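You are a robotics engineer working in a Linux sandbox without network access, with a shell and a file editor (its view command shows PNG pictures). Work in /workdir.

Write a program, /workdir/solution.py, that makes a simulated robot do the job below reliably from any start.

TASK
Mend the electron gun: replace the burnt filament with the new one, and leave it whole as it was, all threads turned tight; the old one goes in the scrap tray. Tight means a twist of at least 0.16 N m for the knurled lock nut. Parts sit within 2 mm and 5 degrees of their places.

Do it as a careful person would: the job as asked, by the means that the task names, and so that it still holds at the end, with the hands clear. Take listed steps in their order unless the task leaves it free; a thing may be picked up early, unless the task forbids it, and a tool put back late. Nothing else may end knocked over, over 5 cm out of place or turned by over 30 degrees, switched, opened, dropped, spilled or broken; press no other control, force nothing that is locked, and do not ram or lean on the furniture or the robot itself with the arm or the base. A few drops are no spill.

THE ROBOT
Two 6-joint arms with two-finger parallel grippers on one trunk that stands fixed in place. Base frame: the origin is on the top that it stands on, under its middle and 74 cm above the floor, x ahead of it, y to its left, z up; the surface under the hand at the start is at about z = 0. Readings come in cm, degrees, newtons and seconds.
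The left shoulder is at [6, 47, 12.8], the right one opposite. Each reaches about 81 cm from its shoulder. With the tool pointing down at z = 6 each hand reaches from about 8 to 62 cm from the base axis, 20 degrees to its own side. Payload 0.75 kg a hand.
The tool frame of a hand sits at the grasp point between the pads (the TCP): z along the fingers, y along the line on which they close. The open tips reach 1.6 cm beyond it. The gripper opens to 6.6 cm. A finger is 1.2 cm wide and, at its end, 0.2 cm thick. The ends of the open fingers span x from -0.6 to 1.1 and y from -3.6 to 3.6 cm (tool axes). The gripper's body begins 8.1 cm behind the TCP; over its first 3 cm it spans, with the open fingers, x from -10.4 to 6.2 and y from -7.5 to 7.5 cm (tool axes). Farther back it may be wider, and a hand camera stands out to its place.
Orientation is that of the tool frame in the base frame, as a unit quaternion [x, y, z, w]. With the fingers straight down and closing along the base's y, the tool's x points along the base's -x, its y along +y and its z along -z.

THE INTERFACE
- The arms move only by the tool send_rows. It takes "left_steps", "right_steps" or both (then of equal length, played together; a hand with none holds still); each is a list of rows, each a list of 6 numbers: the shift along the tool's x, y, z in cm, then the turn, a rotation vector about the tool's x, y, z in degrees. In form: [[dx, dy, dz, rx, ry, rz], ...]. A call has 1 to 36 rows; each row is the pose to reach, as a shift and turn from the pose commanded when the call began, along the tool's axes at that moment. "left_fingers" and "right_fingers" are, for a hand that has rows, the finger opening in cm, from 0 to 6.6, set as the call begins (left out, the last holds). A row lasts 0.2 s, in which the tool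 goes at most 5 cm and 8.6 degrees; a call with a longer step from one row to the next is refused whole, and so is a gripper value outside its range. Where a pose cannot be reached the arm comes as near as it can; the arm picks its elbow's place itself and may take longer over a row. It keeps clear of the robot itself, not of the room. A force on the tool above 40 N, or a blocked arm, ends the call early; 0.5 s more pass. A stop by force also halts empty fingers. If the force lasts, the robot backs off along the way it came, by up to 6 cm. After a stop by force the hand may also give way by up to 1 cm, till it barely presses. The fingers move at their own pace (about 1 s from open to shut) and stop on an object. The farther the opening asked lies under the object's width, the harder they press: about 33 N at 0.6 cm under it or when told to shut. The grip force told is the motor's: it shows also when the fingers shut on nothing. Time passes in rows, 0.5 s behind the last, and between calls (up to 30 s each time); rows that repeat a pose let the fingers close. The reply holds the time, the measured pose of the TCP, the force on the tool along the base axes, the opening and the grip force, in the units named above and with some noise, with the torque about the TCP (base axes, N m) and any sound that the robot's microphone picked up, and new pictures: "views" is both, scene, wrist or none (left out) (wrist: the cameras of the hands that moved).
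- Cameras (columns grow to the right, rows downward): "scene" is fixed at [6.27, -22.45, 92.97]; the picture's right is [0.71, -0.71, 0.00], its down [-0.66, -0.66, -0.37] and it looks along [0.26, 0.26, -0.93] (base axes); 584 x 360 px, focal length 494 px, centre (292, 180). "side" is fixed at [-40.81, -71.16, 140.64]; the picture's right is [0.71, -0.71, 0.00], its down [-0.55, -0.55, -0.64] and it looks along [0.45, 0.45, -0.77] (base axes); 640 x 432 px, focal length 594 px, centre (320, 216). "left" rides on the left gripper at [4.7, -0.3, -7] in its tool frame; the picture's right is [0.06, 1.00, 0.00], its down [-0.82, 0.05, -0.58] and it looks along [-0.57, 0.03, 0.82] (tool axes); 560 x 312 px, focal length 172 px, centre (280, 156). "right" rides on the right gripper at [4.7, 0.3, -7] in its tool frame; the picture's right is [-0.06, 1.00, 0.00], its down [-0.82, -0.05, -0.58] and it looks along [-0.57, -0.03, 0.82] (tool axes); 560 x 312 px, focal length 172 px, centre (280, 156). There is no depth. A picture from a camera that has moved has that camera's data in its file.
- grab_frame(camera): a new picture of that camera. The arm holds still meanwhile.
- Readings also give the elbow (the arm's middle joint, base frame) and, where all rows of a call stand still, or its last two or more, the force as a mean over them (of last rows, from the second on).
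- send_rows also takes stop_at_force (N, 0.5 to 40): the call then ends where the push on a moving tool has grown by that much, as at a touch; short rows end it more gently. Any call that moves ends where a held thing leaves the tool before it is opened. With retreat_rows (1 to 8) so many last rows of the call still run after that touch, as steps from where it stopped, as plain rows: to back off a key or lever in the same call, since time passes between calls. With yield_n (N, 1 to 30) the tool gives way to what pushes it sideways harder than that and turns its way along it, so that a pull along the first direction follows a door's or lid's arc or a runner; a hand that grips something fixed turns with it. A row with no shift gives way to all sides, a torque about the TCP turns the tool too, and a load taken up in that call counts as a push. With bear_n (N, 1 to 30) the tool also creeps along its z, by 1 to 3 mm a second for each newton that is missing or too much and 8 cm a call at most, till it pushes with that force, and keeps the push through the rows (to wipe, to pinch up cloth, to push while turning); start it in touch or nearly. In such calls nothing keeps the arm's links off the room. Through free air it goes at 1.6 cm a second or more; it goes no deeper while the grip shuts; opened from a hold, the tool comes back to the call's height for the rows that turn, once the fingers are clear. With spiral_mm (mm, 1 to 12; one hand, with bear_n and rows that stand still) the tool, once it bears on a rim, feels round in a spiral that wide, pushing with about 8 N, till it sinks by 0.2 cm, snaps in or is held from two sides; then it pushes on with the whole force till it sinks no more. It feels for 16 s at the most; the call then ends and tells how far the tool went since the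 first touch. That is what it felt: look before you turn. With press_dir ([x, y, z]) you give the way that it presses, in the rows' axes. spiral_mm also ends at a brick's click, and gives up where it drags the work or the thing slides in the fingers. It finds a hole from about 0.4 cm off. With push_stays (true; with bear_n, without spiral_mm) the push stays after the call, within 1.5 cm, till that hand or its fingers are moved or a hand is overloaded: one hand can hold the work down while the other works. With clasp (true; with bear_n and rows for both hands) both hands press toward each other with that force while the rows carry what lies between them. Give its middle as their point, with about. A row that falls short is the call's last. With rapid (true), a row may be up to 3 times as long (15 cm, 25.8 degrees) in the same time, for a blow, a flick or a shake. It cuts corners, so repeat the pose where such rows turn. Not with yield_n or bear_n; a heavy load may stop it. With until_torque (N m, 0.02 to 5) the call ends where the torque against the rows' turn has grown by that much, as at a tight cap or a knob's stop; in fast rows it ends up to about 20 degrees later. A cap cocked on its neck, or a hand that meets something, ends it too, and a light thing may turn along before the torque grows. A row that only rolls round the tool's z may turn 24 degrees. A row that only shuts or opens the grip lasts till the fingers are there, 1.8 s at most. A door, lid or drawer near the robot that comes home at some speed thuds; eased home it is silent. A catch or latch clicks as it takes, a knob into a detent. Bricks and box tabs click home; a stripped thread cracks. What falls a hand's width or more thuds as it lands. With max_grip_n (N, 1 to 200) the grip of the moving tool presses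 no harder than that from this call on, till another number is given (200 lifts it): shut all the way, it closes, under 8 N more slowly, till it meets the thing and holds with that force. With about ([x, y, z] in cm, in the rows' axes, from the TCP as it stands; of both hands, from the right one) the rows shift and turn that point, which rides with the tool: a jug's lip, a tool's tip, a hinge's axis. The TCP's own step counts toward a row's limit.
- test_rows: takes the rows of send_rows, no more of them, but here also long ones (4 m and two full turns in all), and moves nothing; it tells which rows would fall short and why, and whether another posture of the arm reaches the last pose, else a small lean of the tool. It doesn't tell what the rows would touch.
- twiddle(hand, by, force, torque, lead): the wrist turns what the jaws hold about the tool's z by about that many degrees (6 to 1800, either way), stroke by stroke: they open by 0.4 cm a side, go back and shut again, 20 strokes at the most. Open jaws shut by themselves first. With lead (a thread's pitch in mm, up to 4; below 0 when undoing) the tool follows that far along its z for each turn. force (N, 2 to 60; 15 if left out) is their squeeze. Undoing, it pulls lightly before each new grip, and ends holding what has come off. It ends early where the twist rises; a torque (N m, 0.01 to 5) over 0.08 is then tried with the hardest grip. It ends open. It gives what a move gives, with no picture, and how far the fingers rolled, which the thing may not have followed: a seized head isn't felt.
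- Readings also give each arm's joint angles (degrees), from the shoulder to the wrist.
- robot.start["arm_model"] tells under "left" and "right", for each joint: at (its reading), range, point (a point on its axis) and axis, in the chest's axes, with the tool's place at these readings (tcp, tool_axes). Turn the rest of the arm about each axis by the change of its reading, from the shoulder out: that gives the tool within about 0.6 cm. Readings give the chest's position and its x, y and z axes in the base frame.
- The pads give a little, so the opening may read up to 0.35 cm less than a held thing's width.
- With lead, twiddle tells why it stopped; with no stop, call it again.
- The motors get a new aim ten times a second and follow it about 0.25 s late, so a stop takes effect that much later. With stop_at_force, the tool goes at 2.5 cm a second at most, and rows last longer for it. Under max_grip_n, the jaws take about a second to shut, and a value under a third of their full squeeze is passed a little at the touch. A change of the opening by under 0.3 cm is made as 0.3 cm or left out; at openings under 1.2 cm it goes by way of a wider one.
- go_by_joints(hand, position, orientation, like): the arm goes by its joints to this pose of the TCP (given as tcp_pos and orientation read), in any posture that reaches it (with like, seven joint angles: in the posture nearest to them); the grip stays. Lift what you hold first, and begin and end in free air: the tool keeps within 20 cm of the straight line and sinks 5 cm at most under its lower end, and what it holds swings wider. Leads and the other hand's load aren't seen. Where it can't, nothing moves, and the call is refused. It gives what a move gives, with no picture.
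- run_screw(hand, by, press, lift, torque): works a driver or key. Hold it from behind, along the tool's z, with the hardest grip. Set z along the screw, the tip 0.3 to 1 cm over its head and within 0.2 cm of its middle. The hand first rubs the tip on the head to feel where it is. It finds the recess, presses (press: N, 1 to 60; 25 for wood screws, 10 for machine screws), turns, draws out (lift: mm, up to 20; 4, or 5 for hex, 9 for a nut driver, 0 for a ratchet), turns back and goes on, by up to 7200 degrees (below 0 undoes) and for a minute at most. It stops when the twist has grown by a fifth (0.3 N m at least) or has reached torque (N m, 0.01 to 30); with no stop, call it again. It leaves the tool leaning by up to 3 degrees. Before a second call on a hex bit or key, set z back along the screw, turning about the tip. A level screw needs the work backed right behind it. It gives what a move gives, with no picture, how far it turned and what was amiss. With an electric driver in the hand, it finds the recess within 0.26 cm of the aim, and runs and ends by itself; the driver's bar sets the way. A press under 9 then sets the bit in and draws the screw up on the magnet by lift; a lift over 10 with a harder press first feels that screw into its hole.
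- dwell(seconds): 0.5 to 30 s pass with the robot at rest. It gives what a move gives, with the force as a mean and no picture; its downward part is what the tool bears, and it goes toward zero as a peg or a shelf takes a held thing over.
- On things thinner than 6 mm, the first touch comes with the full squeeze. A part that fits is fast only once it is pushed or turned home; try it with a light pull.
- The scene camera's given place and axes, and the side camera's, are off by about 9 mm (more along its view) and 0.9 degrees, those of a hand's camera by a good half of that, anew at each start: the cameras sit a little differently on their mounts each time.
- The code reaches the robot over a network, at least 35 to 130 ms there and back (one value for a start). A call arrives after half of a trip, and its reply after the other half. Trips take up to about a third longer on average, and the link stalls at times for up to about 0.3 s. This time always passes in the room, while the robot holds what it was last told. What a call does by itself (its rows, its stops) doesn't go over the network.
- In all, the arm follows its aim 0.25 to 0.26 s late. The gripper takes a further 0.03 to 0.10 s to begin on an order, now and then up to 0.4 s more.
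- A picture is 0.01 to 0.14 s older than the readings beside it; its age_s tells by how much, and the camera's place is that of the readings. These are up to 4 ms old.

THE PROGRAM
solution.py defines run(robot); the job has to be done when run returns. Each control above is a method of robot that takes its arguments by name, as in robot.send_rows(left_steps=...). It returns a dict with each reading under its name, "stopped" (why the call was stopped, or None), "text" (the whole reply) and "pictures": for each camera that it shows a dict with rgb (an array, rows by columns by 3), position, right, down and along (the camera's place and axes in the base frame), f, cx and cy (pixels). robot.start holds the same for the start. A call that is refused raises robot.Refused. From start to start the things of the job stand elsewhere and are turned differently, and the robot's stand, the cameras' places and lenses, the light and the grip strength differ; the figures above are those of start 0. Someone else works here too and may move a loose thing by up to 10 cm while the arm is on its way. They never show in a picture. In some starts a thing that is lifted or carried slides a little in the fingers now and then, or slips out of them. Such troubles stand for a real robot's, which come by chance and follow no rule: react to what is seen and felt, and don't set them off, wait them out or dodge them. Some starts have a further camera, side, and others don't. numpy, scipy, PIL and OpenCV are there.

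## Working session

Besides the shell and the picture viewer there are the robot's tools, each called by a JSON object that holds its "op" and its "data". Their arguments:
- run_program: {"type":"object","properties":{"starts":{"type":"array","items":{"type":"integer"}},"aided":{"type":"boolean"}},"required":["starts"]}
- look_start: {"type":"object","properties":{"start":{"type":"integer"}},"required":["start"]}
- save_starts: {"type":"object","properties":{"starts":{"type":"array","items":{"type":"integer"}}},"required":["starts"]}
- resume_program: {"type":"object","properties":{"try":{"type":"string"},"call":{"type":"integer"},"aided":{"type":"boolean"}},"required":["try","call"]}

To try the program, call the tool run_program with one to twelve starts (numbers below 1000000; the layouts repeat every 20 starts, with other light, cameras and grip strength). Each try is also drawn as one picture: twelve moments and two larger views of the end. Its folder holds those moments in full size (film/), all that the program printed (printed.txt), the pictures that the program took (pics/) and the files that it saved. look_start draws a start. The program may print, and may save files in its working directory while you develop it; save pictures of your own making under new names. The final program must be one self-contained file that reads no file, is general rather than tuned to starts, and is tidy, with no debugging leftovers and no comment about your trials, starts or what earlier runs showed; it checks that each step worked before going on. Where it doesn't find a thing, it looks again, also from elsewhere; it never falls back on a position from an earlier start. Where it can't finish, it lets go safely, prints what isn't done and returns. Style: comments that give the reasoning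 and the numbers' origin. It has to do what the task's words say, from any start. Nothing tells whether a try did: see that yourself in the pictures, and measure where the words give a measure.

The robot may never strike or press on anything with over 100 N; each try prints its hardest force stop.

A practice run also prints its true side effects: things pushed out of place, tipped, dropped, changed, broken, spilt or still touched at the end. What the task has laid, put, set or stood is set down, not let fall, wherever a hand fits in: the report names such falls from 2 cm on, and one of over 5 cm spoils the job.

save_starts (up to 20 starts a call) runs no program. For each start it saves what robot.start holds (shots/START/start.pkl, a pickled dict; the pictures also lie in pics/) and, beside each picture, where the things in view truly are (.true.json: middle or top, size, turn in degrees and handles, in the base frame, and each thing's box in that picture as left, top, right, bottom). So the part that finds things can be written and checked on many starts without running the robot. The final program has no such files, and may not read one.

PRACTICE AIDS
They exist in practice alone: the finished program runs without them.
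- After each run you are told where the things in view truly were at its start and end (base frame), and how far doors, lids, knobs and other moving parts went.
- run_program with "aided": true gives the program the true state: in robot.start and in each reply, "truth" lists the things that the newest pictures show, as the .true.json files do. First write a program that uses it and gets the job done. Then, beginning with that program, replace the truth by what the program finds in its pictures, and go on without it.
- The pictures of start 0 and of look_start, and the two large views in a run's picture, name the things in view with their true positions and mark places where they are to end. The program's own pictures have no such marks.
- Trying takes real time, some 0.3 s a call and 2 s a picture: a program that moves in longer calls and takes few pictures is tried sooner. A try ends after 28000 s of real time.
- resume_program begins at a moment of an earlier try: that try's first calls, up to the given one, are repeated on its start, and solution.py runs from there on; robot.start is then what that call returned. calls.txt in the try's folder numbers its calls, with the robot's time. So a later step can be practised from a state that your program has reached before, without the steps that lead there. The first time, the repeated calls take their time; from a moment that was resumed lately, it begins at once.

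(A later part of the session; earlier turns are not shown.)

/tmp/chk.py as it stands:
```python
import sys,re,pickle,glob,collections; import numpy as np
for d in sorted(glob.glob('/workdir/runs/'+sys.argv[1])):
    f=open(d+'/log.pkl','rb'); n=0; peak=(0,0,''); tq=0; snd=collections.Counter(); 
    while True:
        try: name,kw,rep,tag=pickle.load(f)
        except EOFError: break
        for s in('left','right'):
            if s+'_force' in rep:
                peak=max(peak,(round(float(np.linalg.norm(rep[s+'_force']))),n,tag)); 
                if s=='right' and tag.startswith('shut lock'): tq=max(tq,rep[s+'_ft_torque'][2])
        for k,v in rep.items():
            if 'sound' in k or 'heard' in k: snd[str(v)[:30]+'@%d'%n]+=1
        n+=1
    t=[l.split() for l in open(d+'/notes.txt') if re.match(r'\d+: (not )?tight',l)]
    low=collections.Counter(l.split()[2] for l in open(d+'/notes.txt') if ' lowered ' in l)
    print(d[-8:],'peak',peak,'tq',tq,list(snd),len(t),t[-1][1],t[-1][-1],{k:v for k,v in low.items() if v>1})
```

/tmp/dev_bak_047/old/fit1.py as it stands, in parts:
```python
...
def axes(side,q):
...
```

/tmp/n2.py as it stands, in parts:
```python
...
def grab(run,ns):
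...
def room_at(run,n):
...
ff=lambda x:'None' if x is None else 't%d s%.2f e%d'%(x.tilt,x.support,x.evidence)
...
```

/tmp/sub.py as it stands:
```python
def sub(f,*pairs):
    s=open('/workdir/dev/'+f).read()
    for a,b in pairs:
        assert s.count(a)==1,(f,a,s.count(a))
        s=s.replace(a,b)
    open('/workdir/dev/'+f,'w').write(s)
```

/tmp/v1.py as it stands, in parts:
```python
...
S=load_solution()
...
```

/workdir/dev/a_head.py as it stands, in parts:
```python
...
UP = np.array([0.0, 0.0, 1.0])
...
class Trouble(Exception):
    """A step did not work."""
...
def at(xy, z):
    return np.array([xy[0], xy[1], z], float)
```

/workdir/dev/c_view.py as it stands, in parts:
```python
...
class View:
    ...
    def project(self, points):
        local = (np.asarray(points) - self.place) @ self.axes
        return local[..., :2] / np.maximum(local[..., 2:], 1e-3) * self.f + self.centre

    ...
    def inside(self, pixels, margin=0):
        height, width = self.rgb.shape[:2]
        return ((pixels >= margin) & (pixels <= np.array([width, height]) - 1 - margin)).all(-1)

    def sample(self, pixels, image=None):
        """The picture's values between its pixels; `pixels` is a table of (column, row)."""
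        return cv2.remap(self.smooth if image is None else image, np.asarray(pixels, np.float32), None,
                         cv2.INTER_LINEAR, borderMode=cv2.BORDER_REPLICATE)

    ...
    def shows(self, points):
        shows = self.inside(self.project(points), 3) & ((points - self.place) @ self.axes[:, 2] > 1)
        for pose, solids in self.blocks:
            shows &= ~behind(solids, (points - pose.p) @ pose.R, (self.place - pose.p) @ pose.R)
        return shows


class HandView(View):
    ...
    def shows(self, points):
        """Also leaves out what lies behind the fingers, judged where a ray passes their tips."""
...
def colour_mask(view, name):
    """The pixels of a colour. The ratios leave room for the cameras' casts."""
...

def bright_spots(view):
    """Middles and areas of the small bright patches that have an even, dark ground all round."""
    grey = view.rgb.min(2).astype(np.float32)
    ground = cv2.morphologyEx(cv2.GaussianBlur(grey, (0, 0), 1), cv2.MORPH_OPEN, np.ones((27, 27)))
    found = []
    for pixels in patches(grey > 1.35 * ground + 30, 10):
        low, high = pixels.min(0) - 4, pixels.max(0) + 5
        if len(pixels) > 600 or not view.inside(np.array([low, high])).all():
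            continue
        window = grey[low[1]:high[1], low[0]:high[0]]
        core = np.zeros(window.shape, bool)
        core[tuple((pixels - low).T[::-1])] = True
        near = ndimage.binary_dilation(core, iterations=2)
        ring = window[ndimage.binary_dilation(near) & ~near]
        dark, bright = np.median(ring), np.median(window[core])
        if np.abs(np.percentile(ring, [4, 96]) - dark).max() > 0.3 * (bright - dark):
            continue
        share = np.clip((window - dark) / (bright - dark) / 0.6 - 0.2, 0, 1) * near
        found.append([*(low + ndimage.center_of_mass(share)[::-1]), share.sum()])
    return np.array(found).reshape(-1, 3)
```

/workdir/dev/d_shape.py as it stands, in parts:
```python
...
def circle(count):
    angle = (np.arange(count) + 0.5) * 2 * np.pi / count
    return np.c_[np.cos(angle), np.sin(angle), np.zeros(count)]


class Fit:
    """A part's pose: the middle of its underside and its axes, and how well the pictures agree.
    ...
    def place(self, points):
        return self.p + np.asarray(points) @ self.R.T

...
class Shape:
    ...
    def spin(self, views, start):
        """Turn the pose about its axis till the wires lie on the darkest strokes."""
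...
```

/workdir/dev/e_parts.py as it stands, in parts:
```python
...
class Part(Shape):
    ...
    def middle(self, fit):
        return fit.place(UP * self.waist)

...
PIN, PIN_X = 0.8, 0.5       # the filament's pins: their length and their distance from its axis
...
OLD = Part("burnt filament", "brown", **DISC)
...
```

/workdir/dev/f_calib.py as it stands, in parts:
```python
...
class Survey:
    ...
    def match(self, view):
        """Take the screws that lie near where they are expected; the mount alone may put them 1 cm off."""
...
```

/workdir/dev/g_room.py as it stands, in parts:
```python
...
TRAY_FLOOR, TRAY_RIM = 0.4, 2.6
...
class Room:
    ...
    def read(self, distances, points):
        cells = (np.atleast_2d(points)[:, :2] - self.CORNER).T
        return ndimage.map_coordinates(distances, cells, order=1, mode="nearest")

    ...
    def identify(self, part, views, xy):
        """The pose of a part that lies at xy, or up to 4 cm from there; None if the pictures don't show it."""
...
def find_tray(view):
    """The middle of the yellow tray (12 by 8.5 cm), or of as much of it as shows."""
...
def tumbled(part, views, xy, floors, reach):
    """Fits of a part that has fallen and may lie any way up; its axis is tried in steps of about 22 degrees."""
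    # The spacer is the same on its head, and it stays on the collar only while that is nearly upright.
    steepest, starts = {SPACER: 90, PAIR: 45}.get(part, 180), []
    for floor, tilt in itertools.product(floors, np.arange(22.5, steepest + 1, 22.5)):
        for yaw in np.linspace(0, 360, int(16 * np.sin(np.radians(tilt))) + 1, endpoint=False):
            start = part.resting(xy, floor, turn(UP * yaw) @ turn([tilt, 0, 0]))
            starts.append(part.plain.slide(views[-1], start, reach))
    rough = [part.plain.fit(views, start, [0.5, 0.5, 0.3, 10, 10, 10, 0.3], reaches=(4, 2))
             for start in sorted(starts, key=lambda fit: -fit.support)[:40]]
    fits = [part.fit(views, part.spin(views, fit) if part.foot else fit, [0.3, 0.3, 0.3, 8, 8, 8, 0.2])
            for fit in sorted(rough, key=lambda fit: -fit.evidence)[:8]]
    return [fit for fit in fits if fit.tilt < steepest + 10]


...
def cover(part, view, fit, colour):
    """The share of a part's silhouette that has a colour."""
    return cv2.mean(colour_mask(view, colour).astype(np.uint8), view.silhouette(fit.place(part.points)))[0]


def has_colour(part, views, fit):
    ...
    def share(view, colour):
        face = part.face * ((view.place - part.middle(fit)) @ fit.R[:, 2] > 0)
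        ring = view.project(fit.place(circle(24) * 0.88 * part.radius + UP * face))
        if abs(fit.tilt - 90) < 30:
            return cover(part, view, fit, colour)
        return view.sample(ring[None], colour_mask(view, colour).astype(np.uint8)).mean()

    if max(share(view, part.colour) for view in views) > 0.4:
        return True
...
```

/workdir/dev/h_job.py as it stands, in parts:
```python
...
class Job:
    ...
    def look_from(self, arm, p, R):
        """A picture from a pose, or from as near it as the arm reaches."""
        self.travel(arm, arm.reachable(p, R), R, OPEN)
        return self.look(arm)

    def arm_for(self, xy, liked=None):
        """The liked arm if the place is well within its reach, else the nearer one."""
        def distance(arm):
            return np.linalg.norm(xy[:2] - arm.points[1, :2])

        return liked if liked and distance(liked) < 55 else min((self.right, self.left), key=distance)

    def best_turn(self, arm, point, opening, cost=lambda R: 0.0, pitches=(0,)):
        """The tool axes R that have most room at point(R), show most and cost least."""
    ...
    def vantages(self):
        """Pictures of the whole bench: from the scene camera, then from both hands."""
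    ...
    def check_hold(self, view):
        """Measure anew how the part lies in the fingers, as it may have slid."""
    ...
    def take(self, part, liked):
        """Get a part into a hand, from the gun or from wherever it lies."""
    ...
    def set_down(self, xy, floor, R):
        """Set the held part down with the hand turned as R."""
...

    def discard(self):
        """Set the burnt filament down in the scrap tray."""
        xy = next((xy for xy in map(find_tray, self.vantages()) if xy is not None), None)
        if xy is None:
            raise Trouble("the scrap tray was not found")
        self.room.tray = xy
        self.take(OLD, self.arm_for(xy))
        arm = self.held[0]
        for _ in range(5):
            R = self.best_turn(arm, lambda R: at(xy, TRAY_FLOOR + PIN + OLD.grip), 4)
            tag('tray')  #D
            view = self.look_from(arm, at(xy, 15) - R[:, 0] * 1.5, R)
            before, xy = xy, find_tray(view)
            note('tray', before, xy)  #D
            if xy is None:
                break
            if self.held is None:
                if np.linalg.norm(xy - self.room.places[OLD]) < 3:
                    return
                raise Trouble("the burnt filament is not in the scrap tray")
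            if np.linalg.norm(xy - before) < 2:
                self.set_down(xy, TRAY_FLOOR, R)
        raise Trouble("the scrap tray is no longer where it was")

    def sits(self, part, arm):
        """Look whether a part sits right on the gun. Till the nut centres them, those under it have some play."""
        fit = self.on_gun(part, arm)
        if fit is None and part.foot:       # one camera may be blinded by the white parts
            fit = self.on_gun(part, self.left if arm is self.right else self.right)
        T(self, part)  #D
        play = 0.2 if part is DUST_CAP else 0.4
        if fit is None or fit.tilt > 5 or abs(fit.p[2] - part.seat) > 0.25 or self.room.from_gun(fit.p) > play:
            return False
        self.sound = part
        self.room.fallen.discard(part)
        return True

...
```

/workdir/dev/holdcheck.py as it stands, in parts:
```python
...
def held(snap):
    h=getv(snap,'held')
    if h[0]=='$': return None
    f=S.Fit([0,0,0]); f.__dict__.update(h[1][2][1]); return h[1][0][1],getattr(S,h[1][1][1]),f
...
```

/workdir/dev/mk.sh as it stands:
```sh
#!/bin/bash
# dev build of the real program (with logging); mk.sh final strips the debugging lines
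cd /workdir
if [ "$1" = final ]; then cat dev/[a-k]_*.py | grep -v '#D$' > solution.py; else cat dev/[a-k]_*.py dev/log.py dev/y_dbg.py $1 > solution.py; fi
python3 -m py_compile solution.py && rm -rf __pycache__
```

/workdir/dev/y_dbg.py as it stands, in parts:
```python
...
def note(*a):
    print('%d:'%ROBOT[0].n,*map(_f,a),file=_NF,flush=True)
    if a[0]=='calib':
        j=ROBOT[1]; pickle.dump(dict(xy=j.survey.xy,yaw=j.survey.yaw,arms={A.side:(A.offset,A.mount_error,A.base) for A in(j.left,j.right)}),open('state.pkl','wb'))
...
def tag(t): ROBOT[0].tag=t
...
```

View /tmp/m.png

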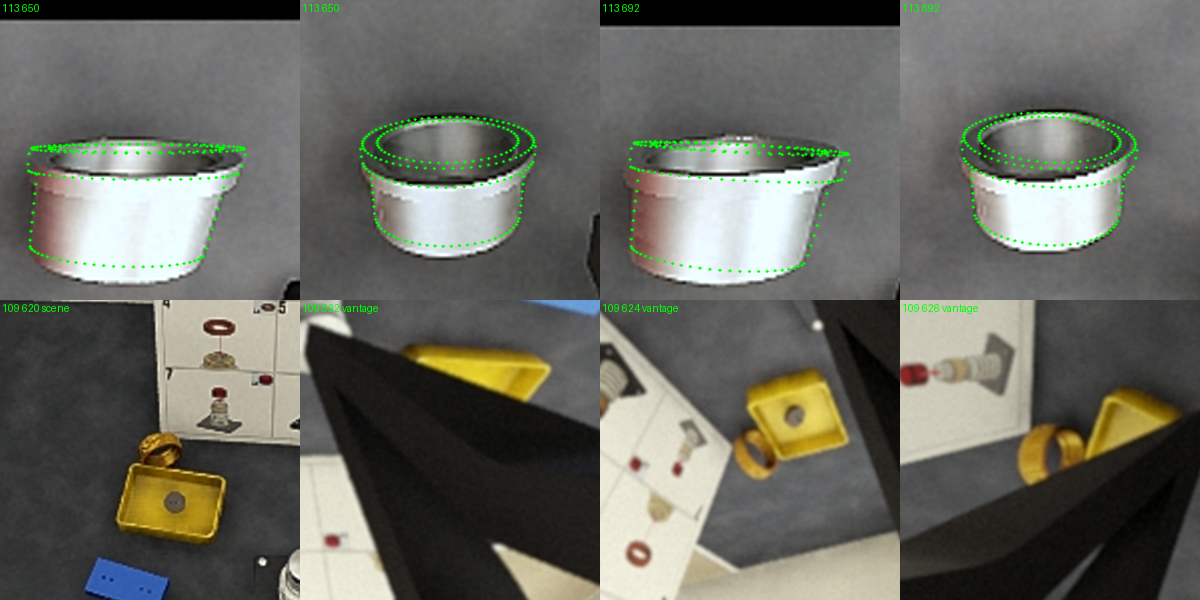

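```bash
cd /workdir; cp -r dev /tmp/dev_bak_049; cat > /tmp/ed5.py <<'EOF'
import sys; sys.path.insert(0,'/tmp')
from sub import sub
sub('g_room.py',
('''    rough = [part.plain.fit(views, start, [0.5, 0.5, 0.3, 10, 10, 10, 0.3], reaches=(4, 2))
             for start in sorted(starts, key=lambda fit: -fit.support)[:40]]
    fits = [part.fit(views, part.spin(views, fit) if part.foot else fit, [0.3, 0.3, 0.3, 8, 8, 8, 0.2])
            for fit in sorted(rough, key=lambda fit: -fit.evidence)[:8]]
''','''
    def roughly(guesses):
        fits = [part.plain.fit(views, guess, [0.5, 0.5, 0.3, 10, 10, 10, 0.3], reaches=(4, 2)) for guess in guesses]
        return sorted(fits, key=lambda fit: -fit.evidence)

    rough = roughly(sorted(starts, key=lambda fit: -fit.support)[:40])[:8]
    # From the side, one rim is easily taken for the next, so the best fits are also tried shifted along their axes.
    rough += roughly(Fit(fit.place(UP * by), fit.R) for fit in rough[:4] for by in (-0.5, -0.25, 0.25, 0.5))[:3]
    fits = [part.fit(views, part.spin(views, fit) if part.foot else fit, [0.3, 0.3, 0.3, 8, 8, 8, 0.2]) for fit in rough]
'''))
EOF
python3 /tmp/ed5.py; cat > /tmp/n3.py <<'EOF'
from n2 import *
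import re
def redo(run,part,only=None):
    L=[(int(m[1]),np.array(m[2].split(),float),m[3]) for m in (re.match(r'(\d+): examined %s \[(.*?)\] \[.*?\] (.*)'%part.name,l) for l in open(f'/workdir/runs/{run}/notes.txt')) if m]
    V=grab(run,{k for n,_,_ in L for k in range(n-8,n+1)})
    for n,xy,was in L:
        g=[V[k] for k in range(n-5,n+1) if k in V and V[k].tag.startswith('exam')]; room=room_at(run,n-1)
        for v in g: v.blocks=[(S.Fit(S.at(room.gun,0)),[(2.9,1,6.2),(2.1,1,7.15)])]
        raw=[]; c=room.credible; room.credible=lambda p,f:(raw.extend(f),c(p,f))[1]
        fit=room.identify(part,g,xy); print(run,n,xy,[(t['centre'],t['tilt']) for t in g[-1].truth if t['name'].endswith(part.name)],'was',was[-22:],'| now',ff(fit),'| raw',ff(max(raw,key=lambda f:f.evidence)),flush=True)
if __name__=='__main__':
  redo('049_start113',S.GRID_CAP); redo('049_start116',S.NEW)
  V=grab('049_start109',range(618,634))
  for n,v in V.items():
    for c in ([40.8,18,5],[34.1,19,0.4]):
        px=v.project(np.array(c)+S.circle(30)*np.linspace(0,2,30)[:,None]); m=v.sample(px[None],S.colour_mask(v,'brass').astype('u1'))[0]>0; q=v.sample(px[None])[0][m]
        if len(q)>3 and v.inside(px).all(): print(n,c[0],np.percentile(q[:,1]/q[:,0],[10,50,90]),end='; ')
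EOF
cd /tmp; timeout 400 python3 n3.py
```

```text
049_start113 528 [ 15.01 -13.01] [([15.7, -13.4, 1.2], 0)] was 0.  ] t0 y0 s0.91 e166 | now t0 s0.91 e165 | raw t0 s0.91 e165
049_start113 558 [24.69 -1.7 ] [([40.4, -16.0, 1.2], 180)] was None | now None | raw t115 s0.68 e53
049_start113 581 [-15.15  17.48] [([40.4, -16.0, 1.2], 180)] was None | now None | raw t33 s0.16 e-77
049_start113 607 [ 39.75 -15.49] [([40.4, -16.0, 1.2], 180)] was ] t177 y155 s0.79 e167 | now t176 s0.79 e167 | raw t176 s0.79 e167
049_start113 650 [ 15.31 -13.09] [([16.0, -12.5, 2.0], 97)] was None | now t97 s0.66 e152 | raw t97 s0.66 e152
049_start113 663 [ 14.65 -11.66] [([16.0, -12.5, 2.0], 97)] was None | now t96 s0.68 e164 | raw t96 s0.68 e164
049_start113 692 [ 15.25 -12.19] [([16.0, -12.5, 2.0], 97)] was None | now t96 s0.67 e156 | raw t96 s0.67 e156
049_start113 725 [ 15.27 -12.1 ] [([16.0, -12.5, 2.0], 97)] was None | now t96 s0.69 e168 | raw t96 s0.69 e168
049_start113 745 [ 14.46 -13.14] [([16.0, -12.5, 2.0], 97)] was None | now t96 s0.68 e162 | raw t96 s0.68 e162
049_start113 754 [-15.64  17.41] [([16.0, -12.5, 2.0], 97)] was None | now None | raw t45 s0.16 e-79
049_start113 776 [ 15.27 -12.1 ] [([16.0, -12.5, 2.0], 97)] was 17] t97 y90 s0.69 e171 | now t96 s0.69 e171 | raw t96 s0.69 e171
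049_start113 816 [ 14.97 -13.03] [([14.4, -13.4, 1.2], 0)] was   ] t1 y155 s0.90 e160 | now t0 s0.90 e160 | raw t0 s0.90 e160
049_start113 862 [ 14.91 -13.04] [([15.6, -13.5, 1.2], 0)] was 0.04] t0 y0 s0.91 e167 | now t0 s0.91 e167 | raw t0 s0.91 e167
049_start116 323 [35.81  9.55] [([36.1, 9.7, 1.5], 0)] was .9 ] t0 y36 s0.85 e162 | now t0 s0.85 e162 | raw t0 s0.85 e162
049_start116 344 [34.07  8.2 ] [([29.6, 5.2, 1.0], 132)] was None | now None | raw t179 s0.00 e-69
049_start116 353 [29.54  5.17] [([29.6, 5.2, 1.0], 132)] was .51] t133 y60 s0.89 e0 | now t133 s0.89 e0 | raw t46 s0.89 e126
049_start116 389 [15.97 22.2 ] [([16.2, 22.4, 1.3], 90)] was None | now t95 s0.61 e46 | raw t95 s0.61 e46
049_start116 408 [ 43.75 -18.81] [([16.2, 22.4, 1.3], 90)] was None | now None | raw t76 s0.35 e-7
049_start116 454 [16.05 22.2 ] [([16.2, 22.4, 1.3], 90)] was .2 ] t86 y-2 s0.61 e44 | now t86 s0.62 e45 | raw t86 s0.62 e45
049_start116 489 [15.62 21.97] [([15.3, 22.5, 1.3], 33)] was 2] t33 y118 s0.97 e175 | now t33 s0.97 e175 | raw t33 s0.97 e175
620 40.8 [0.74 0.78 0.79]; 620 34.1 [0.8  0.81 0.82]; 622 34.1 [0.87 0.91 0.92]; 624 40.8 [0.78 0.81 0.83]; 624 34.1 [0.89 0.91 0.92]; 626 40.8 [0.72 0.82 0.83]; 629 40.8 [0.73 0.8  0.82]; 629 34.1 [0.85 0.87 0.88]; 631 40.8 [0.71 0.82 0.93]; 631 34.1 [0.86 0.89 0.9 ]; 
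```

```bash
cd /workdir; cat > /tmp/ed6.py <<'EOF'
import sys,re; sys.path.insert(0,'/tmp')
from sub import sub
s=open('/workdir/dev/h_job.py').read()
old=s[s.index('    def discard(self):'):s.index('    def sits(self')]
sub('h_job.py',(old,'''    def sight_tray(self, arm, xy):
        """Look from above at where the scrap tray was seen, till two looks agree; gives its middle."""
        for _ in range(3):
            R = self.best_turn(arm, lambda R: at(xy, TRAY_RIM), 4)
            tag('tray')  #D
            before, xy = xy, find_tray(self.look_from(arm, at(xy, 15) - R[:, 0] * 1.5, R))
            note('tray', before, xy)  #D
            if xy is None:
                break
            if np.linalg.norm(xy - before) < 2:
                self.room.tray = xy
                return xy
        raise Trouble("the scrap tray is no longer where it was")

    def discard(self):
        """Set the burnt filament down in the scrap tray. The tray is sighted first, so that it is carried low."""
        xy = next((xy for xy in map(find_tray, self.vantages()) if xy is not None), None)
        if xy is None:
            raise Trouble("the scrap tray was not found")
        xy = self.sight_tray(self.arm_for(xy), xy)
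        self.take(OLD, self.arm_for(xy))
        arm = self.held[0]
        R = self.best_turn(arm, lambda R: at(xy, TRAY_RIM), 4)
        tag('lowtray')  #D
        view = self.look_from(arm, at(xy, TRAY_RIM + PIN + OLD.grip + 2), R)
        self.check_hold(view)
        floor = at(xy, TRAY_FLOOR) + 3 * circle(48)
        note('tray floor', share_of(view, floor[view.shows(floor)], "brass"))  #D
        if share_of(view, floor[view.shows(floor)], "brass") < 0.85:
            xy = self.sight_tray(arm, xy)
        self.set_down(xy, TRAY_FLOOR, R)
        if np.linalg.norm(self.sight_tray(arm, xy) - self.room.places[OLD]) > 3:
            raise Trouble("the burnt filament is not in the scrap tray")

'''))
sub('c_view.py',('''def bright_spots(view):''','''def share_of(view, points, colour):
    """The share of the points that show in a colour."""
    return view.sample(view.project(points)[None], colour_mask(view, colour).astype(np.uint8)).mean()


def bright_spots(view):'''))
sub('g_room.py',('''        face = part.face * ((view.place - part.middle(fit)) @ fit.R[:, 2] > 0)
        ring = view.project(fit.place(circle(24) * 0.88 * part.radius + UP * face))
        if abs(fit.tilt - 90) < 30:
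            return cover(part, view, fit, colour)
        return view.sample(ring[None], colour_mask(view, colour).astype(np.uint8)).mean()
''','''        if abs(fit.tilt - 90) < 30:
            return cover(part, view, fit, colour)
        face = part.face * ((view.place - part.middle(fit)) @ fit.R[:, 2] > 0)
        return share_of(view, fit.place(circle(24) * 0.88 * part.radius + UP * face), colour)
'''))
EOF
python3 /tmp/ed6.py; dev/mk.sh; timeout 500 python3 /tmp/c10.py 2>&1 | grep -c '^   '; timeout 300 python3 /tmp/c10.py 'start6 2|start12 5' 2>&1 | cut -c1-110; rm -f runs/049*/log.pkl runs/049*/snap.pkl runs/045*/log.pkl
```

```text
40
   start6 253 lock nut t90 as  3 | t89 s0.60 e118 | 2nd t89 s0.53 e75 | best t89 s0.60 e118 3s
   start6 270 lock nut t90 as  3 | t89 s0.53 e61 | 2nd None | best t89 s0.53 e61 2s
   start12 551 copper spacer t180 as  3 | t0 s0.85 e148 | 2nd None | best t0 s0.85 e148 1s
   start12 557 centring collar t180 as  3 | t175 s0.83 e145 | 2nd None | best t175 s0.83 e145 2s
```

{"op": "run_program", "data": {"starts": [140,141,142,143,144,145,146,147,148,149,150,151], "aided": false}}

```text
start 140: the program ran to its end; ended at 1444 s after 766 calls; force stops 0; side effects: none; picture: runs/050_start140/film.png
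truly, at the start (base frame, cm): new filament middle [31.5, -6.7, 1.5], turned -143.0 degrees; dust cap middle [23.0, -0.5, 9.3], turned -90.0 degrees; knurled lock nut middle [23.0, -0.5, 7.3], turned -90.0 degrees; scrap top [36.1, 7.0, 0.4], turned -90.0 degrees; scrap tray middle [36.1, 7.0, 1.3], turned -90.0 degrees; filament holder middle [24.0, 13.5, 0.8], turned -91.0 degrees; leaflet middle [55.2, -6.0, 13.3], turned -88.0 degrees
truly, at the end (base frame, cm): new filament middle [23.0, -0.5, 7.9], turned -91.0 degrees; dust cap middle [23.0, -0.5, 9.3], turned -92.0 degrees; knurled lock nut middle [23.0, -0.5, 7.3], turned -123.0 degrees; burnt filament middle [35.9, 7.0, 1.9], turned -89.0 degrees; scrap top [36.1, 7.0, 0.4], turned -90.0 degrees; filament holder middle [24.0, 13.5, 0.8], turned -91.0 degrees; scrap tray middle [36.1, 7.0, 1.3], turned -90.0 degrees; curing box door middle [45.7, 73.9, 25.2], turned to 0.0 degrees (shut 0.0, open 110.0); curing box middle [35.1, 77.0, 24.5], turned 90.0 degrees
truly, parts that move: curing box door turns from 0 (shut) to 110 (open) degrees: 0 at the start, 0 to 0 on the way, 0 at the end
Hitch: the grid cap is no longer where it was.
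The gun is mended.

start 141: the program ran to its end; ended at 1351 s after 713 calls; force stops 0; side effects: none; picture: runs/050_start141/film.png
truly, at the start (base frame, cm): new filament middle [32.3, -2.4, 1.5], turned -5.0 degrees; dust cap middle [23.0, -0.5, 9.3], turned -90.0 degrees; knurled lock nut middle [23.0, -0.5, 7.3], turned -90.0 degrees; scrap top [36.0, 22.6, 0.4], turned -84.0 degrees; leaflet middle [53.5, -10.6, 13.3], turned -84.0 degrees; filament holder middle [23.1, 17.3, 0.8], turned -82.0 degrees; scrap tray middle [36.0, 22.6, 1.3], turned -84.0 degrees
truly, at the end (base frame, cm): new filament middle [23.0, -0.5, 7.9], turned 90.0 degrees; centring collar middle [23.0, -0.5, 8.0], turned -90.0 degrees; copper spacer middle [23.0, -0.5, 8.7], turned -90.0 degrees; dust cap middle [23.0, -0.5, 9.3], turned -90.0 degrees; knurled lock nut middle [23.0, -0.5, 7.3], turned -134.0 degrees; burnt filament middle [35.9, 22.3, 1.9], turned -90.0 degrees; scrap top [36.0, 22.6, 0.4], turned -84.0 degrees; filament holder middle [23.1, 17.3, 0.8], turned -82.0 degrees; scrap tray middle [36.0, 22.6, 1.3], turned -84.0 degrees; leaflet middle [53.5, -10.6, 13.3], turned -84.0 degrees
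The gun is mended.

start 142: the program ran to its end; ended at 1453 s after 761 calls; force stops 0; side effects: none; picture: runs/050_start142/film.png
truly, at the start (base frame, cm): new filament middle [9.1, 3.9, 1.5], turned 164.0 degrees; dust cap middle [18.0, -0.5, 9.3], turned -90.0 degrees; knurled lock nut middle [18.0, -0.5, 7.3], turned -90.0 degrees; scrap top [31.4, 17.1, 0.4], turned -76.0 degrees; leaflet middle [41.1, -12.7, 13.3], turned -91.0 degrees; scrap tray middle [31.4, 17.1, 1.3], turned -76.0 degrees; filament holder middle [19.7, 18.4, 0.8], turned -114.0 degrees; leaflet middle [72.6, 9.5, 13.3], turned 90.0 degrees
truly, at the end (base frame, cm): new filament middle [18.0, -0.5, 7.9], turned 90.0 degrees; centring collar middle [18.0, -0.5, 8.0], turned -89.0 degrees; copper spacer middle [18.0, -0.5, 8.7], turned -89.0 degrees; dust cap middle [18.0, -0.5, 9.3], turned -92.0 degrees; knurled lock nut middle [18.0, -0.5, 7.3], turned -122.0 degrees; burnt filament middle [32.8, 16.9, 1.7], turned -90.0 degrees; scrap top [31.4, 17.1, 0.4], turned -76.0 degrees; filament holder middle [19.7, 18.4, 0.8], turned -114.0 degrees; scrap tray middle [31.4, 17.1, 1.3], turned -76.0 degrees; leaflet middle [41.1, -12.7, 13.3], turned -91.0 degrees
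The gun is mended.

start 143: the program ran to its end; ended at 1322 s after 700 calls; force stops 0; side effects: none; picture: runs/050_start143/film.png
truly, at the start (base frame, cm): new filament middle [15.7, -0.7, 1.3], turned 89.0 degrees; dust cap middle [23.0, -0.5, 9.3], turned -90.0 degrees; knurled lock nut middle [23.0, -0.5, 7.3], turned -90.0 degrees; scrap top [35.0, 17.4, 0.4], turned -90.0 degrees; scrap tray middle [35.0, 17.4, 1.3], turned -90.0 degrees; filament holder middle [25.3, 17.7, 0.8], turned -109.0 degrees; leaflet middle [53.5, 2.8, 13.3], turned -96.0 degrees
truly, at the end (base frame, cm): new filament middle [23.0, -0.5, 7.9], turned 91.0 degrees; dust cap middle [23.0, -0.4, 9.3], turned -90.0 degrees; knurled lock nut middle [23.0, -0.5, 7.3], turned -122.0 degrees; burnt filament middle [36.1, 17.3, 1.7], turned -90.0 degrees; scrap top [35.0, 17.4, 0.4], turned -90.0 degrees; filament holder middle [25.3, 17.7, 0.8], turned -109.0 degrees; scrap tray middle [35.0, 17.4, 1.3], turned -90.0 degrees; curing box door middle [45.7, 73.9, 25.2], turned to 0.0 degrees (shut 0.0, open 110.0); curing box middle [35.1, 77.0, 24.5], turned 90.0 degrees
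truly, parts that move: curing box door turns from 0 (shut) to 110 (open) degrees: 0 at the start, 0 to 0 on the way, 0 at the end
The gun is mended.

start 144: the program ran to its end; ended at 2150 s after 1062 calls; force stops 0; side effects: none; picture: runs/050_start144/film.png
truly, at the start (base frame, cm): new filament middle [26.8, 3.9, 1.5], turned 146.0 degrees; dust cap middle [18.0, -0.5, 9.3], turned -90.0 degrees; knurled lock nut middle [18.0, -0.5, 7.3], turned -90.0 degrees; scrap top [36.4, 17.1, 0.4], turned -108.0 degrees; leaflet middle [46.3, -14.1, 13.3], turned -82.0 degrees; scrap tray middle [36.4, 17.1, 1.3], turned -108.0 degrees; filament holder middle [21.2, 16.7, 0.8], turned -91.0 degrees
truly, at the end (base frame, cm): new filament middle [18.0, -0.5, 7.9], turned 90.0 degrees; centring collar middle [18.0, -0.6, 8.0], turned -107.0 degrees; copper spacer middle [18.0, -0.6, 8.7], turned 15.0 degrees; grid cap middle [18.0, -0.6, 8.5], turned -90.0 degrees; dust cap middle [18.0, -0.5, 9.3], turned -91.0 degrees; knurled lock nut middle [18.0, -0.5, 7.3], turned -142.0 degrees; burnt filament middle [36.4, 17.0, 1.9], turned -90.0 degrees; scrap top [36.4, 17.1, 0.4], turned -108.0 degrees; filament holder middle [21.2, 16.7, 0.8], turned -91.0 degrees; scrap tray middle [36.4, 17.1, 1.3], turned -108.0 degrees; leaflet middle [46.7, -15.2, 13.3], turned -82.0 degrees; curing box door middle [40.7, 73.9, 25.2], turned to 0.0 degrees (shut 0.0, open 110.0); curing box middle [30.1, 77.0, 24.5], turned 90.0 degrees
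truly, parts that move: curing box door turns from 0 (shut) to 110 (open) degrees: 0 at the start, 0 to 0 on the way, 0 at the end
Hitch: the part left the right hand.
Hitch: the collar with its spacer was not found.
The gun is mended.

start 145: the program ran to its end; ended at 1477 s after 743 calls; force stops 0; side effects: none; picture: runs/050_start145/film.png
truly, at the start (base frame, cm): new filament middle [17.3, -5.2, 1.5], turned -43.0 degrees; dust cap middle [23.0, 4.5, 9.3], turned -90.0 degrees; knurled lock nut middle [23.0, 4.5, 7.3], turned -90.0 degrees; scrap top [12.8, 21.0, 0.4], turned -95.0 degrees; leaflet middle [45.4, 12.3, 13.3], turned -72.0 degrees; filament holder middle [24.5, 21.1, 0.8], turned -102.0 degrees; scrap tray middle [12.8, 21.0, 1.3], turned -95.0 degrees
truly, at the end (base frame, cm): new filament middle [23.0, 4.5, 7.9], turned -90.0 degrees; grid cap middle [22.9, 4.5, 8.5], turned -87.0 degrees; dust cap middle [23.0, 4.5, 9.3], turned -88.0 degrees; knurled lock nut middle [23.0, 4.5, 7.3], turned -112.0 degrees; burnt filament middle [13.0, 20.9, 1.9], turned -90.0 degrees; scrap top [12.8, 20.9, 0.4], turned -95.0 degrees; filament holder middle [24.5, 21.1, 0.8], turned -102.0 degrees; scrap tray middle [12.8, 20.9, 1.3], turned -95.0 degrees; leaflet middle [45.4, 12.3, 13.3], turned -72.0 degrees
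The gun is mended.

start 146: the program ran to its end; ended at 1295 s after 662 calls; force stops 0; side effects: none; picture: runs/050_start146/film.png
truly, at the start (base frame, cm): new filament middle [27.1, -3.3, 2.5], turned -25.0 degrees; dust cap middle [23.0, -0.5, 9.3], turned -90.0 degrees; knurled lock nut middle [23.0, -0.5, 7.3], turned -90.0 degrees; scrap top [31.8, 16.3, 0.4], turned -85.0 degrees; scrap tray middle [31.8, 16.3, 1.3], turned -85.0 degrees; filament holder middle [21.8, 19.6, 0.8], turned -95.0 degrees; leaflet middle [53.7, 8.4, 13.3], turned -88.0 degrees
truly, at the end (base frame, cm): new filament middle [23.0, -0.5, 7.9], turned -90.0 degrees; dust cap middle [22.9, -0.4, 9.3], turned -91.0 degrees; knurled lock nut middle [23.0, -0.5, 7.3], turned -110.0 degrees; burnt filament middle [32.8, 15.9, 1.7], turned -90.0 degrees; scrap top [31.8, 16.3, 0.4], turned -85.0 degrees; filament holder middle [21.8, 19.6, 0.8], turned -95.0 degrees; scrap tray middle [31.8, 16.3, 1.3], turned -85.0 degrees; curing box door middle [45.7, 73.9, 25.2], turned to 0.0 degrees (shut 0.0, open 110.0); curing box middle [35.1, 77.0, 24.5], turned 90.0 degrees
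truly, parts that move: curing box door turns from 0 (shut) to 110 (open) degrees: 0 at the start, 0 to 0 on the way, 0 at the end
The gun is mended.

start 147: the program ran to its end; ended at 1762 s after 890 calls; force stops 0; side effects: none; picture: runs/050_start147/film.png
truly, at the start (base frame, cm): new filament middle [20.4, 8.1, 1.5], turned -45.0 degrees; dust cap middle [23.0, -0.5, 9.3], turned -90.0 degrees; knurled lock nut middle [23.0, -0.5, 7.3], turned -90.0 degrees; scrap top [36.0, 12.2, 0.4], turned -84.0 degrees; scrap tray middle [36.0, 12.2, 1.3], turned -84.0 degrees; filament holder middle [23.3, 16.6, 0.8], turned -122.0 degrees; leaflet middle [54.2, 4.1, 13.3], turned -87.0 degrees
truly, at the end (base frame, cm): new filament middle [23.0, -0.5, 7.9], turned -89.0 degrees; centring collar middle [23.0, -0.5, 8.0], turned -91.0 degrees; copper spacer middle [23.0, -0.5, 8.7], turned -91.0 degrees; dust cap middle [23.0, -0.4, 9.3], turned -90.0 degrees; knurled lock nut middle [23.0, -0.5, 7.3], turned 163.0 degrees; burnt filament middle [35.9, 11.9, 1.9], turned -140.0 degrees; scrap top [36.0, 12.2, 0.4], turned -84.0 degrees; filament holder middle [23.3, 16.6, 0.8], turned -122.0 degrees; scrap tray middle [36.0, 12.2, 1.3], turned -84.0 degrees; curing box door middle [45.7, 73.9, 25.2], turned to 0.0 degrees (shut 0.0, open 110.0); curing box middle [35.1, 77.0, 24.5], turned 90.0 degrees
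truly, parts that move: curing box door turns from 0 (shut) to 110 (open) degrees: 0 at the start, 0 to 0 on the way, 0 at the end
The gun is mended.

start 148: the program ran to its end; ended at 1494 s after 753 calls; force stops 0; side effects: none; picture: runs/050_start148/film.png
truly, at the start (base frame, cm): new filament middle [25.3, -5.2, 1.5], turned -163.0 degrees; dust cap middle [23.0, 4.5, 9.3], turned -90.0 degrees; knurled lock nut middle [23.0, 4.5, 7.3], turned -90.0 degrees; scrap top [33.5, 21.1, 0.4], turned 88.0 degrees; scrap tray middle [33.5, 21.1, 1.3], turned 88.0 degrees; leaflet middle [52.4, 2.5, 13.3], turned -91.0 degrees; filament holder middle [15.2, 13.4, 0.8], turned -105.0 degrees
truly, at the end (base frame, cm): new filament middle [23.0, 4.5, 7.9], turned -89.0 degrees; dust cap middle [23.0, 4.5, 9.3], turned -90.0 degrees; knurled lock nut middle [23.0, 4.5, 7.3], turned -108.0 degrees; burnt filament middle [33.5, 21.0, 1.9], turned -101.0 degrees; scrap top [33.5, 21.1, 0.4], turned 88.0 degrees; scrap tray middle [33.5, 21.1, 1.3], turned 88.0 degrees; filament holder middle [15.2, 13.4, 0.8], turned -105.0 degrees
Hitch: the part left the right hand.
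The gun is mended.

start 149: the program ran to its end; ended at 1339 s after 718 calls; force stops 0; side effects: none; picture: runs/050_start149/film.png
truly, at the start (base frame, cm): new filament middle [11.2, 12.9, 1.3], turned -180.0 degrees; dust cap middle [23.0, -0.5, 9.3], turned -90.0 degrees; knurled lock nut middle [23.0, -0.5, 7.3], turned -90.0 degrees; scrap top [34.8, 15.8, 0.4], turned 77.0 degrees; leaflet middle [53.2, -2.8, 13.3], turned -92.0 degrees; scrap tray middle [34.8, 15.8, 1.3], turned 77.0 degrees; filament holder middle [23.1, 20.7, 0.8], turned -106.0 degrees
truly, at the end (base frame, cm): new filament middle [23.0, -0.5, 7.9], turned -90.0 degrees; centring collar middle [23.0, -0.5, 8.0], turned -85.0 degrees; copper spacer middle [23.0, -0.5, 8.7], turned -85.0 degrees; dust cap middle [23.0, -0.5, 9.3], turned -88.0 degrees; knurled lock nut middle [23.0, -0.5, 7.3], turned -107.0 degrees; burnt filament middle [36.0, 15.7, 1.7], turned -90.0 degrees; scrap top [34.8, 15.8, 0.4], turned 77.0 degrees; filament holder middle [23.1, 20.7, 0.8], turned -106.0 degrees; scrap tray middle [34.8, 15.8, 1.3], turned 77.0 degrees; curing box door middle [45.7, 73.9, 25.2], turned to 0.0 degrees (shut 0.0, open 110.0); curing box middle [35.1, 77.0, 24.5], turned 90.0 degrees
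truly, parts that move: curing box door turns from 0 (shut) to 110 (open) degrees: 0 at the start, 0 to 0 on the way, 0 at the end
The gun is mended.

start 150: the program ran to its end; ended at 1310 s after 682 calls; force stops 0; side effects: none; picture: runs/050_start150/film.png
truly, at the start (base frame, cm): new filament middle [20.3, -0.1, 2.5], turned 96.0 degrees; dust cap middle [23.0, 4.5, 9.3], turned -90.0 degrees; knurled lock nut middle [23.0, 4.5, 7.3], turned -90.0 degrees; scrap top [32.2, 20.9, 0.4], turned -125.0 degrees; scrap tray middle [32.2, 20.9, 1.3], turned -125.0 degrees; filament holder middle [19.3, 22.8, 0.8], turned -88.0 degrees; leaflet middle [55.1, 10.7, 13.3], turned -86.0 degrees
truly, at the end (base frame, cm): new filament middle [23.0, 4.5, 7.9], turned 91.0 degrees; dust cap middle [23.0, 4.5, 9.3], turned -92.0 degrees; knurled lock nut middle [23.0, 4.5, 7.3], turned -108.0 degrees; burnt filament middle [32.2, 20.7, 1.9], turned -90.0 degrees; scrap top [32.2, 20.8, 0.4], turned -125.0 degrees; filament holder middle [19.3, 22.8, 0.8], turned -88.0 degrees; scrap tray middle [32.2, 20.8, 1.3], turned -125.0 degrees
The gun is mended.

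start 151: the program ran to its end; ended at 1515 s after 787 calls; force stops 0; side effects: none; picture: runs/050_start151/film.png
truly, at the start (base frame, cm): new filament middle [15.7, 14.2, 1.5], turned 75.0 degrees; dust cap middle [23.0, -0.5, 9.3], turned -90.0 degrees; knurled lock nut middle [23.0, -0.5, 7.3], turned -90.0 degrees; scrap top [37.0, 20.2, 0.4], turned -67.0 degrees; scrap tray middle [37.0, 20.2, 1.3], turned -67.0 degrees; filament holder middle [25.5, 15.1, 0.8], turned -88.0 degrees; leaflet middle [55.5, 1.2, 13.3], turned -87.0 degrees
truly, at the end (base frame, cm): new filament middle [23.0, -0.5, 7.9], turned -90.0 degrees; centring collar middle [23.0, -0.5, 8.0], turned -83.0 degrees; copper spacer middle [23.0, -0.5, 8.7], turned -80.0 degrees; dust cap middle [23.0, -0.5, 9.3], turned -91.0 degrees; knurled lock nut middle [23.0, -0.5, 7.3], turned -110.0 degrees; burnt filament middle [38.0, 20.3, 1.7], turned -59.0 degrees; scrap top [37.0, 20.2, 0.4], turned -67.0 degrees; filament holder middle [25.5, 15.1, 0.8], turned -88.0 degrees; scrap tray middle [37.0, 20.2, 1.3], turned -67.0 degrees; curing box door middle [45.7, 73.9, 25.2], turned to 0.0 degrees (shut 0.0, open 110.0); curing box middle [35.1, 77.0, 24.5], turned 90.0 degrees
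truly, parts that move: curing box door turns from 0 (shut) to 110 (open) degrees: 0 at the start, 0 to 0 on the way, 0 at the end
Hitch: the part left the right hand.
The gun is mended.
```

```bash
cd /workdir && ls dev && cat dev/mk.sh && wc -l dev/*.py solution.py && ls runs | tail -15 && timeout 200 python3 /tmp/chk.py '050_*' 2>&1 | tail -30
```

```text
a_head.py
b_arm.py
build.sh
c_view.py
d_shape.py
e_parts.py
f_calib.py
g_room.py
h_job.py
holdcheck.py
k_run.py
log.py
mk.sh
mont.py
old
replay.py
t_drop.txt
t_drop2.txt
tags.py
trace.py
x_dev.py
y_dbg.py
#!/bin/bash
# dev build of the real program (with logging); mk.sh final strips the debugging lines
cd /workdir
if [ "$1" = final ]; then cat dev/[a-k]_*.py | grep -v '#D$' > solution.py; else cat dev/[a-k]_*.py dev/log.py dev/y_dbg.py $1 > solution.py; fi
python3 -m py_compile solution.py && rm -rf __pycache__
    66 dev/a_head.py
   287 dev/b_arm.py
   145 dev/c_view.py
   172 dev/d_shape.py
    66 dev/e_parts.py
   138 dev/f_calib.py
   264 dev/g_room.py
   839 dev/h_job.py
    26 dev/holdcheck.py
    21 dev/k_run.py
    20 dev/log.py
    27 dev/mont.py
    30 dev/replay.py
     7 dev/tags.py
    13 dev/trace.py
    50 dev/x_dev.py
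    58 dev/y_dbg.py
  2076 solution.py
  4305 total
049_start116
049_start117
049_start119
050_start140
050_start141
050_start142
050_start143
050_start144
050_start145
050_start146
050_start147
050_start148
050_start149
050_start150
050_start151
start140 peak (21, 158, 'shut lock nut') tq 0.69 [] 2 tight 192/0.57 {}
start141 peak (21, 173, 'shut lock nut') tq 0.72 [] 2 tight 177/0.58 {}
start142 peak (26, 122, 'down dust cap') tq 0.58 [] 2 tight 186/0.40 {}
start143 peak (18, 348, 'sight new filament') tq 0.71 [] 2 tight 170/0.57 {}
start144 peak (17, 152, 'shut lock nut') tq 0.61 [] 2 tight 197/0.47 {'new': 2}
start145 peak (20, 550, 'sight lock nut') tq 0.74 [] 2 tight 181/0.61 {}
start146 peak (22, 170, 'shut lock nut') tq 0.69 [] 2 tight 183/0.54 {}
start147 peak (20, 161, 'shut lock nut') tq 0.58 [] 8 tight 267/0.44 {'lock': 2}
start148 peak (24, 171, 'shut lock nut') tq 0.54 [] 2 tight 181/0.41 {'grid': 2, 'dust': 2}
start149 peak (15, 443, 'sight grid cap') tq 0.57 [] 2 tight 179/0.41 {}
start150 peak (22, 162, 'shut lock nut') tq 0.73 [] 2 tight 180/0.60 {}
start151 peak (19, 383, 'sight new filament') tq 0.62 [] 2 tight 184/0.51 {'new': 2}
```

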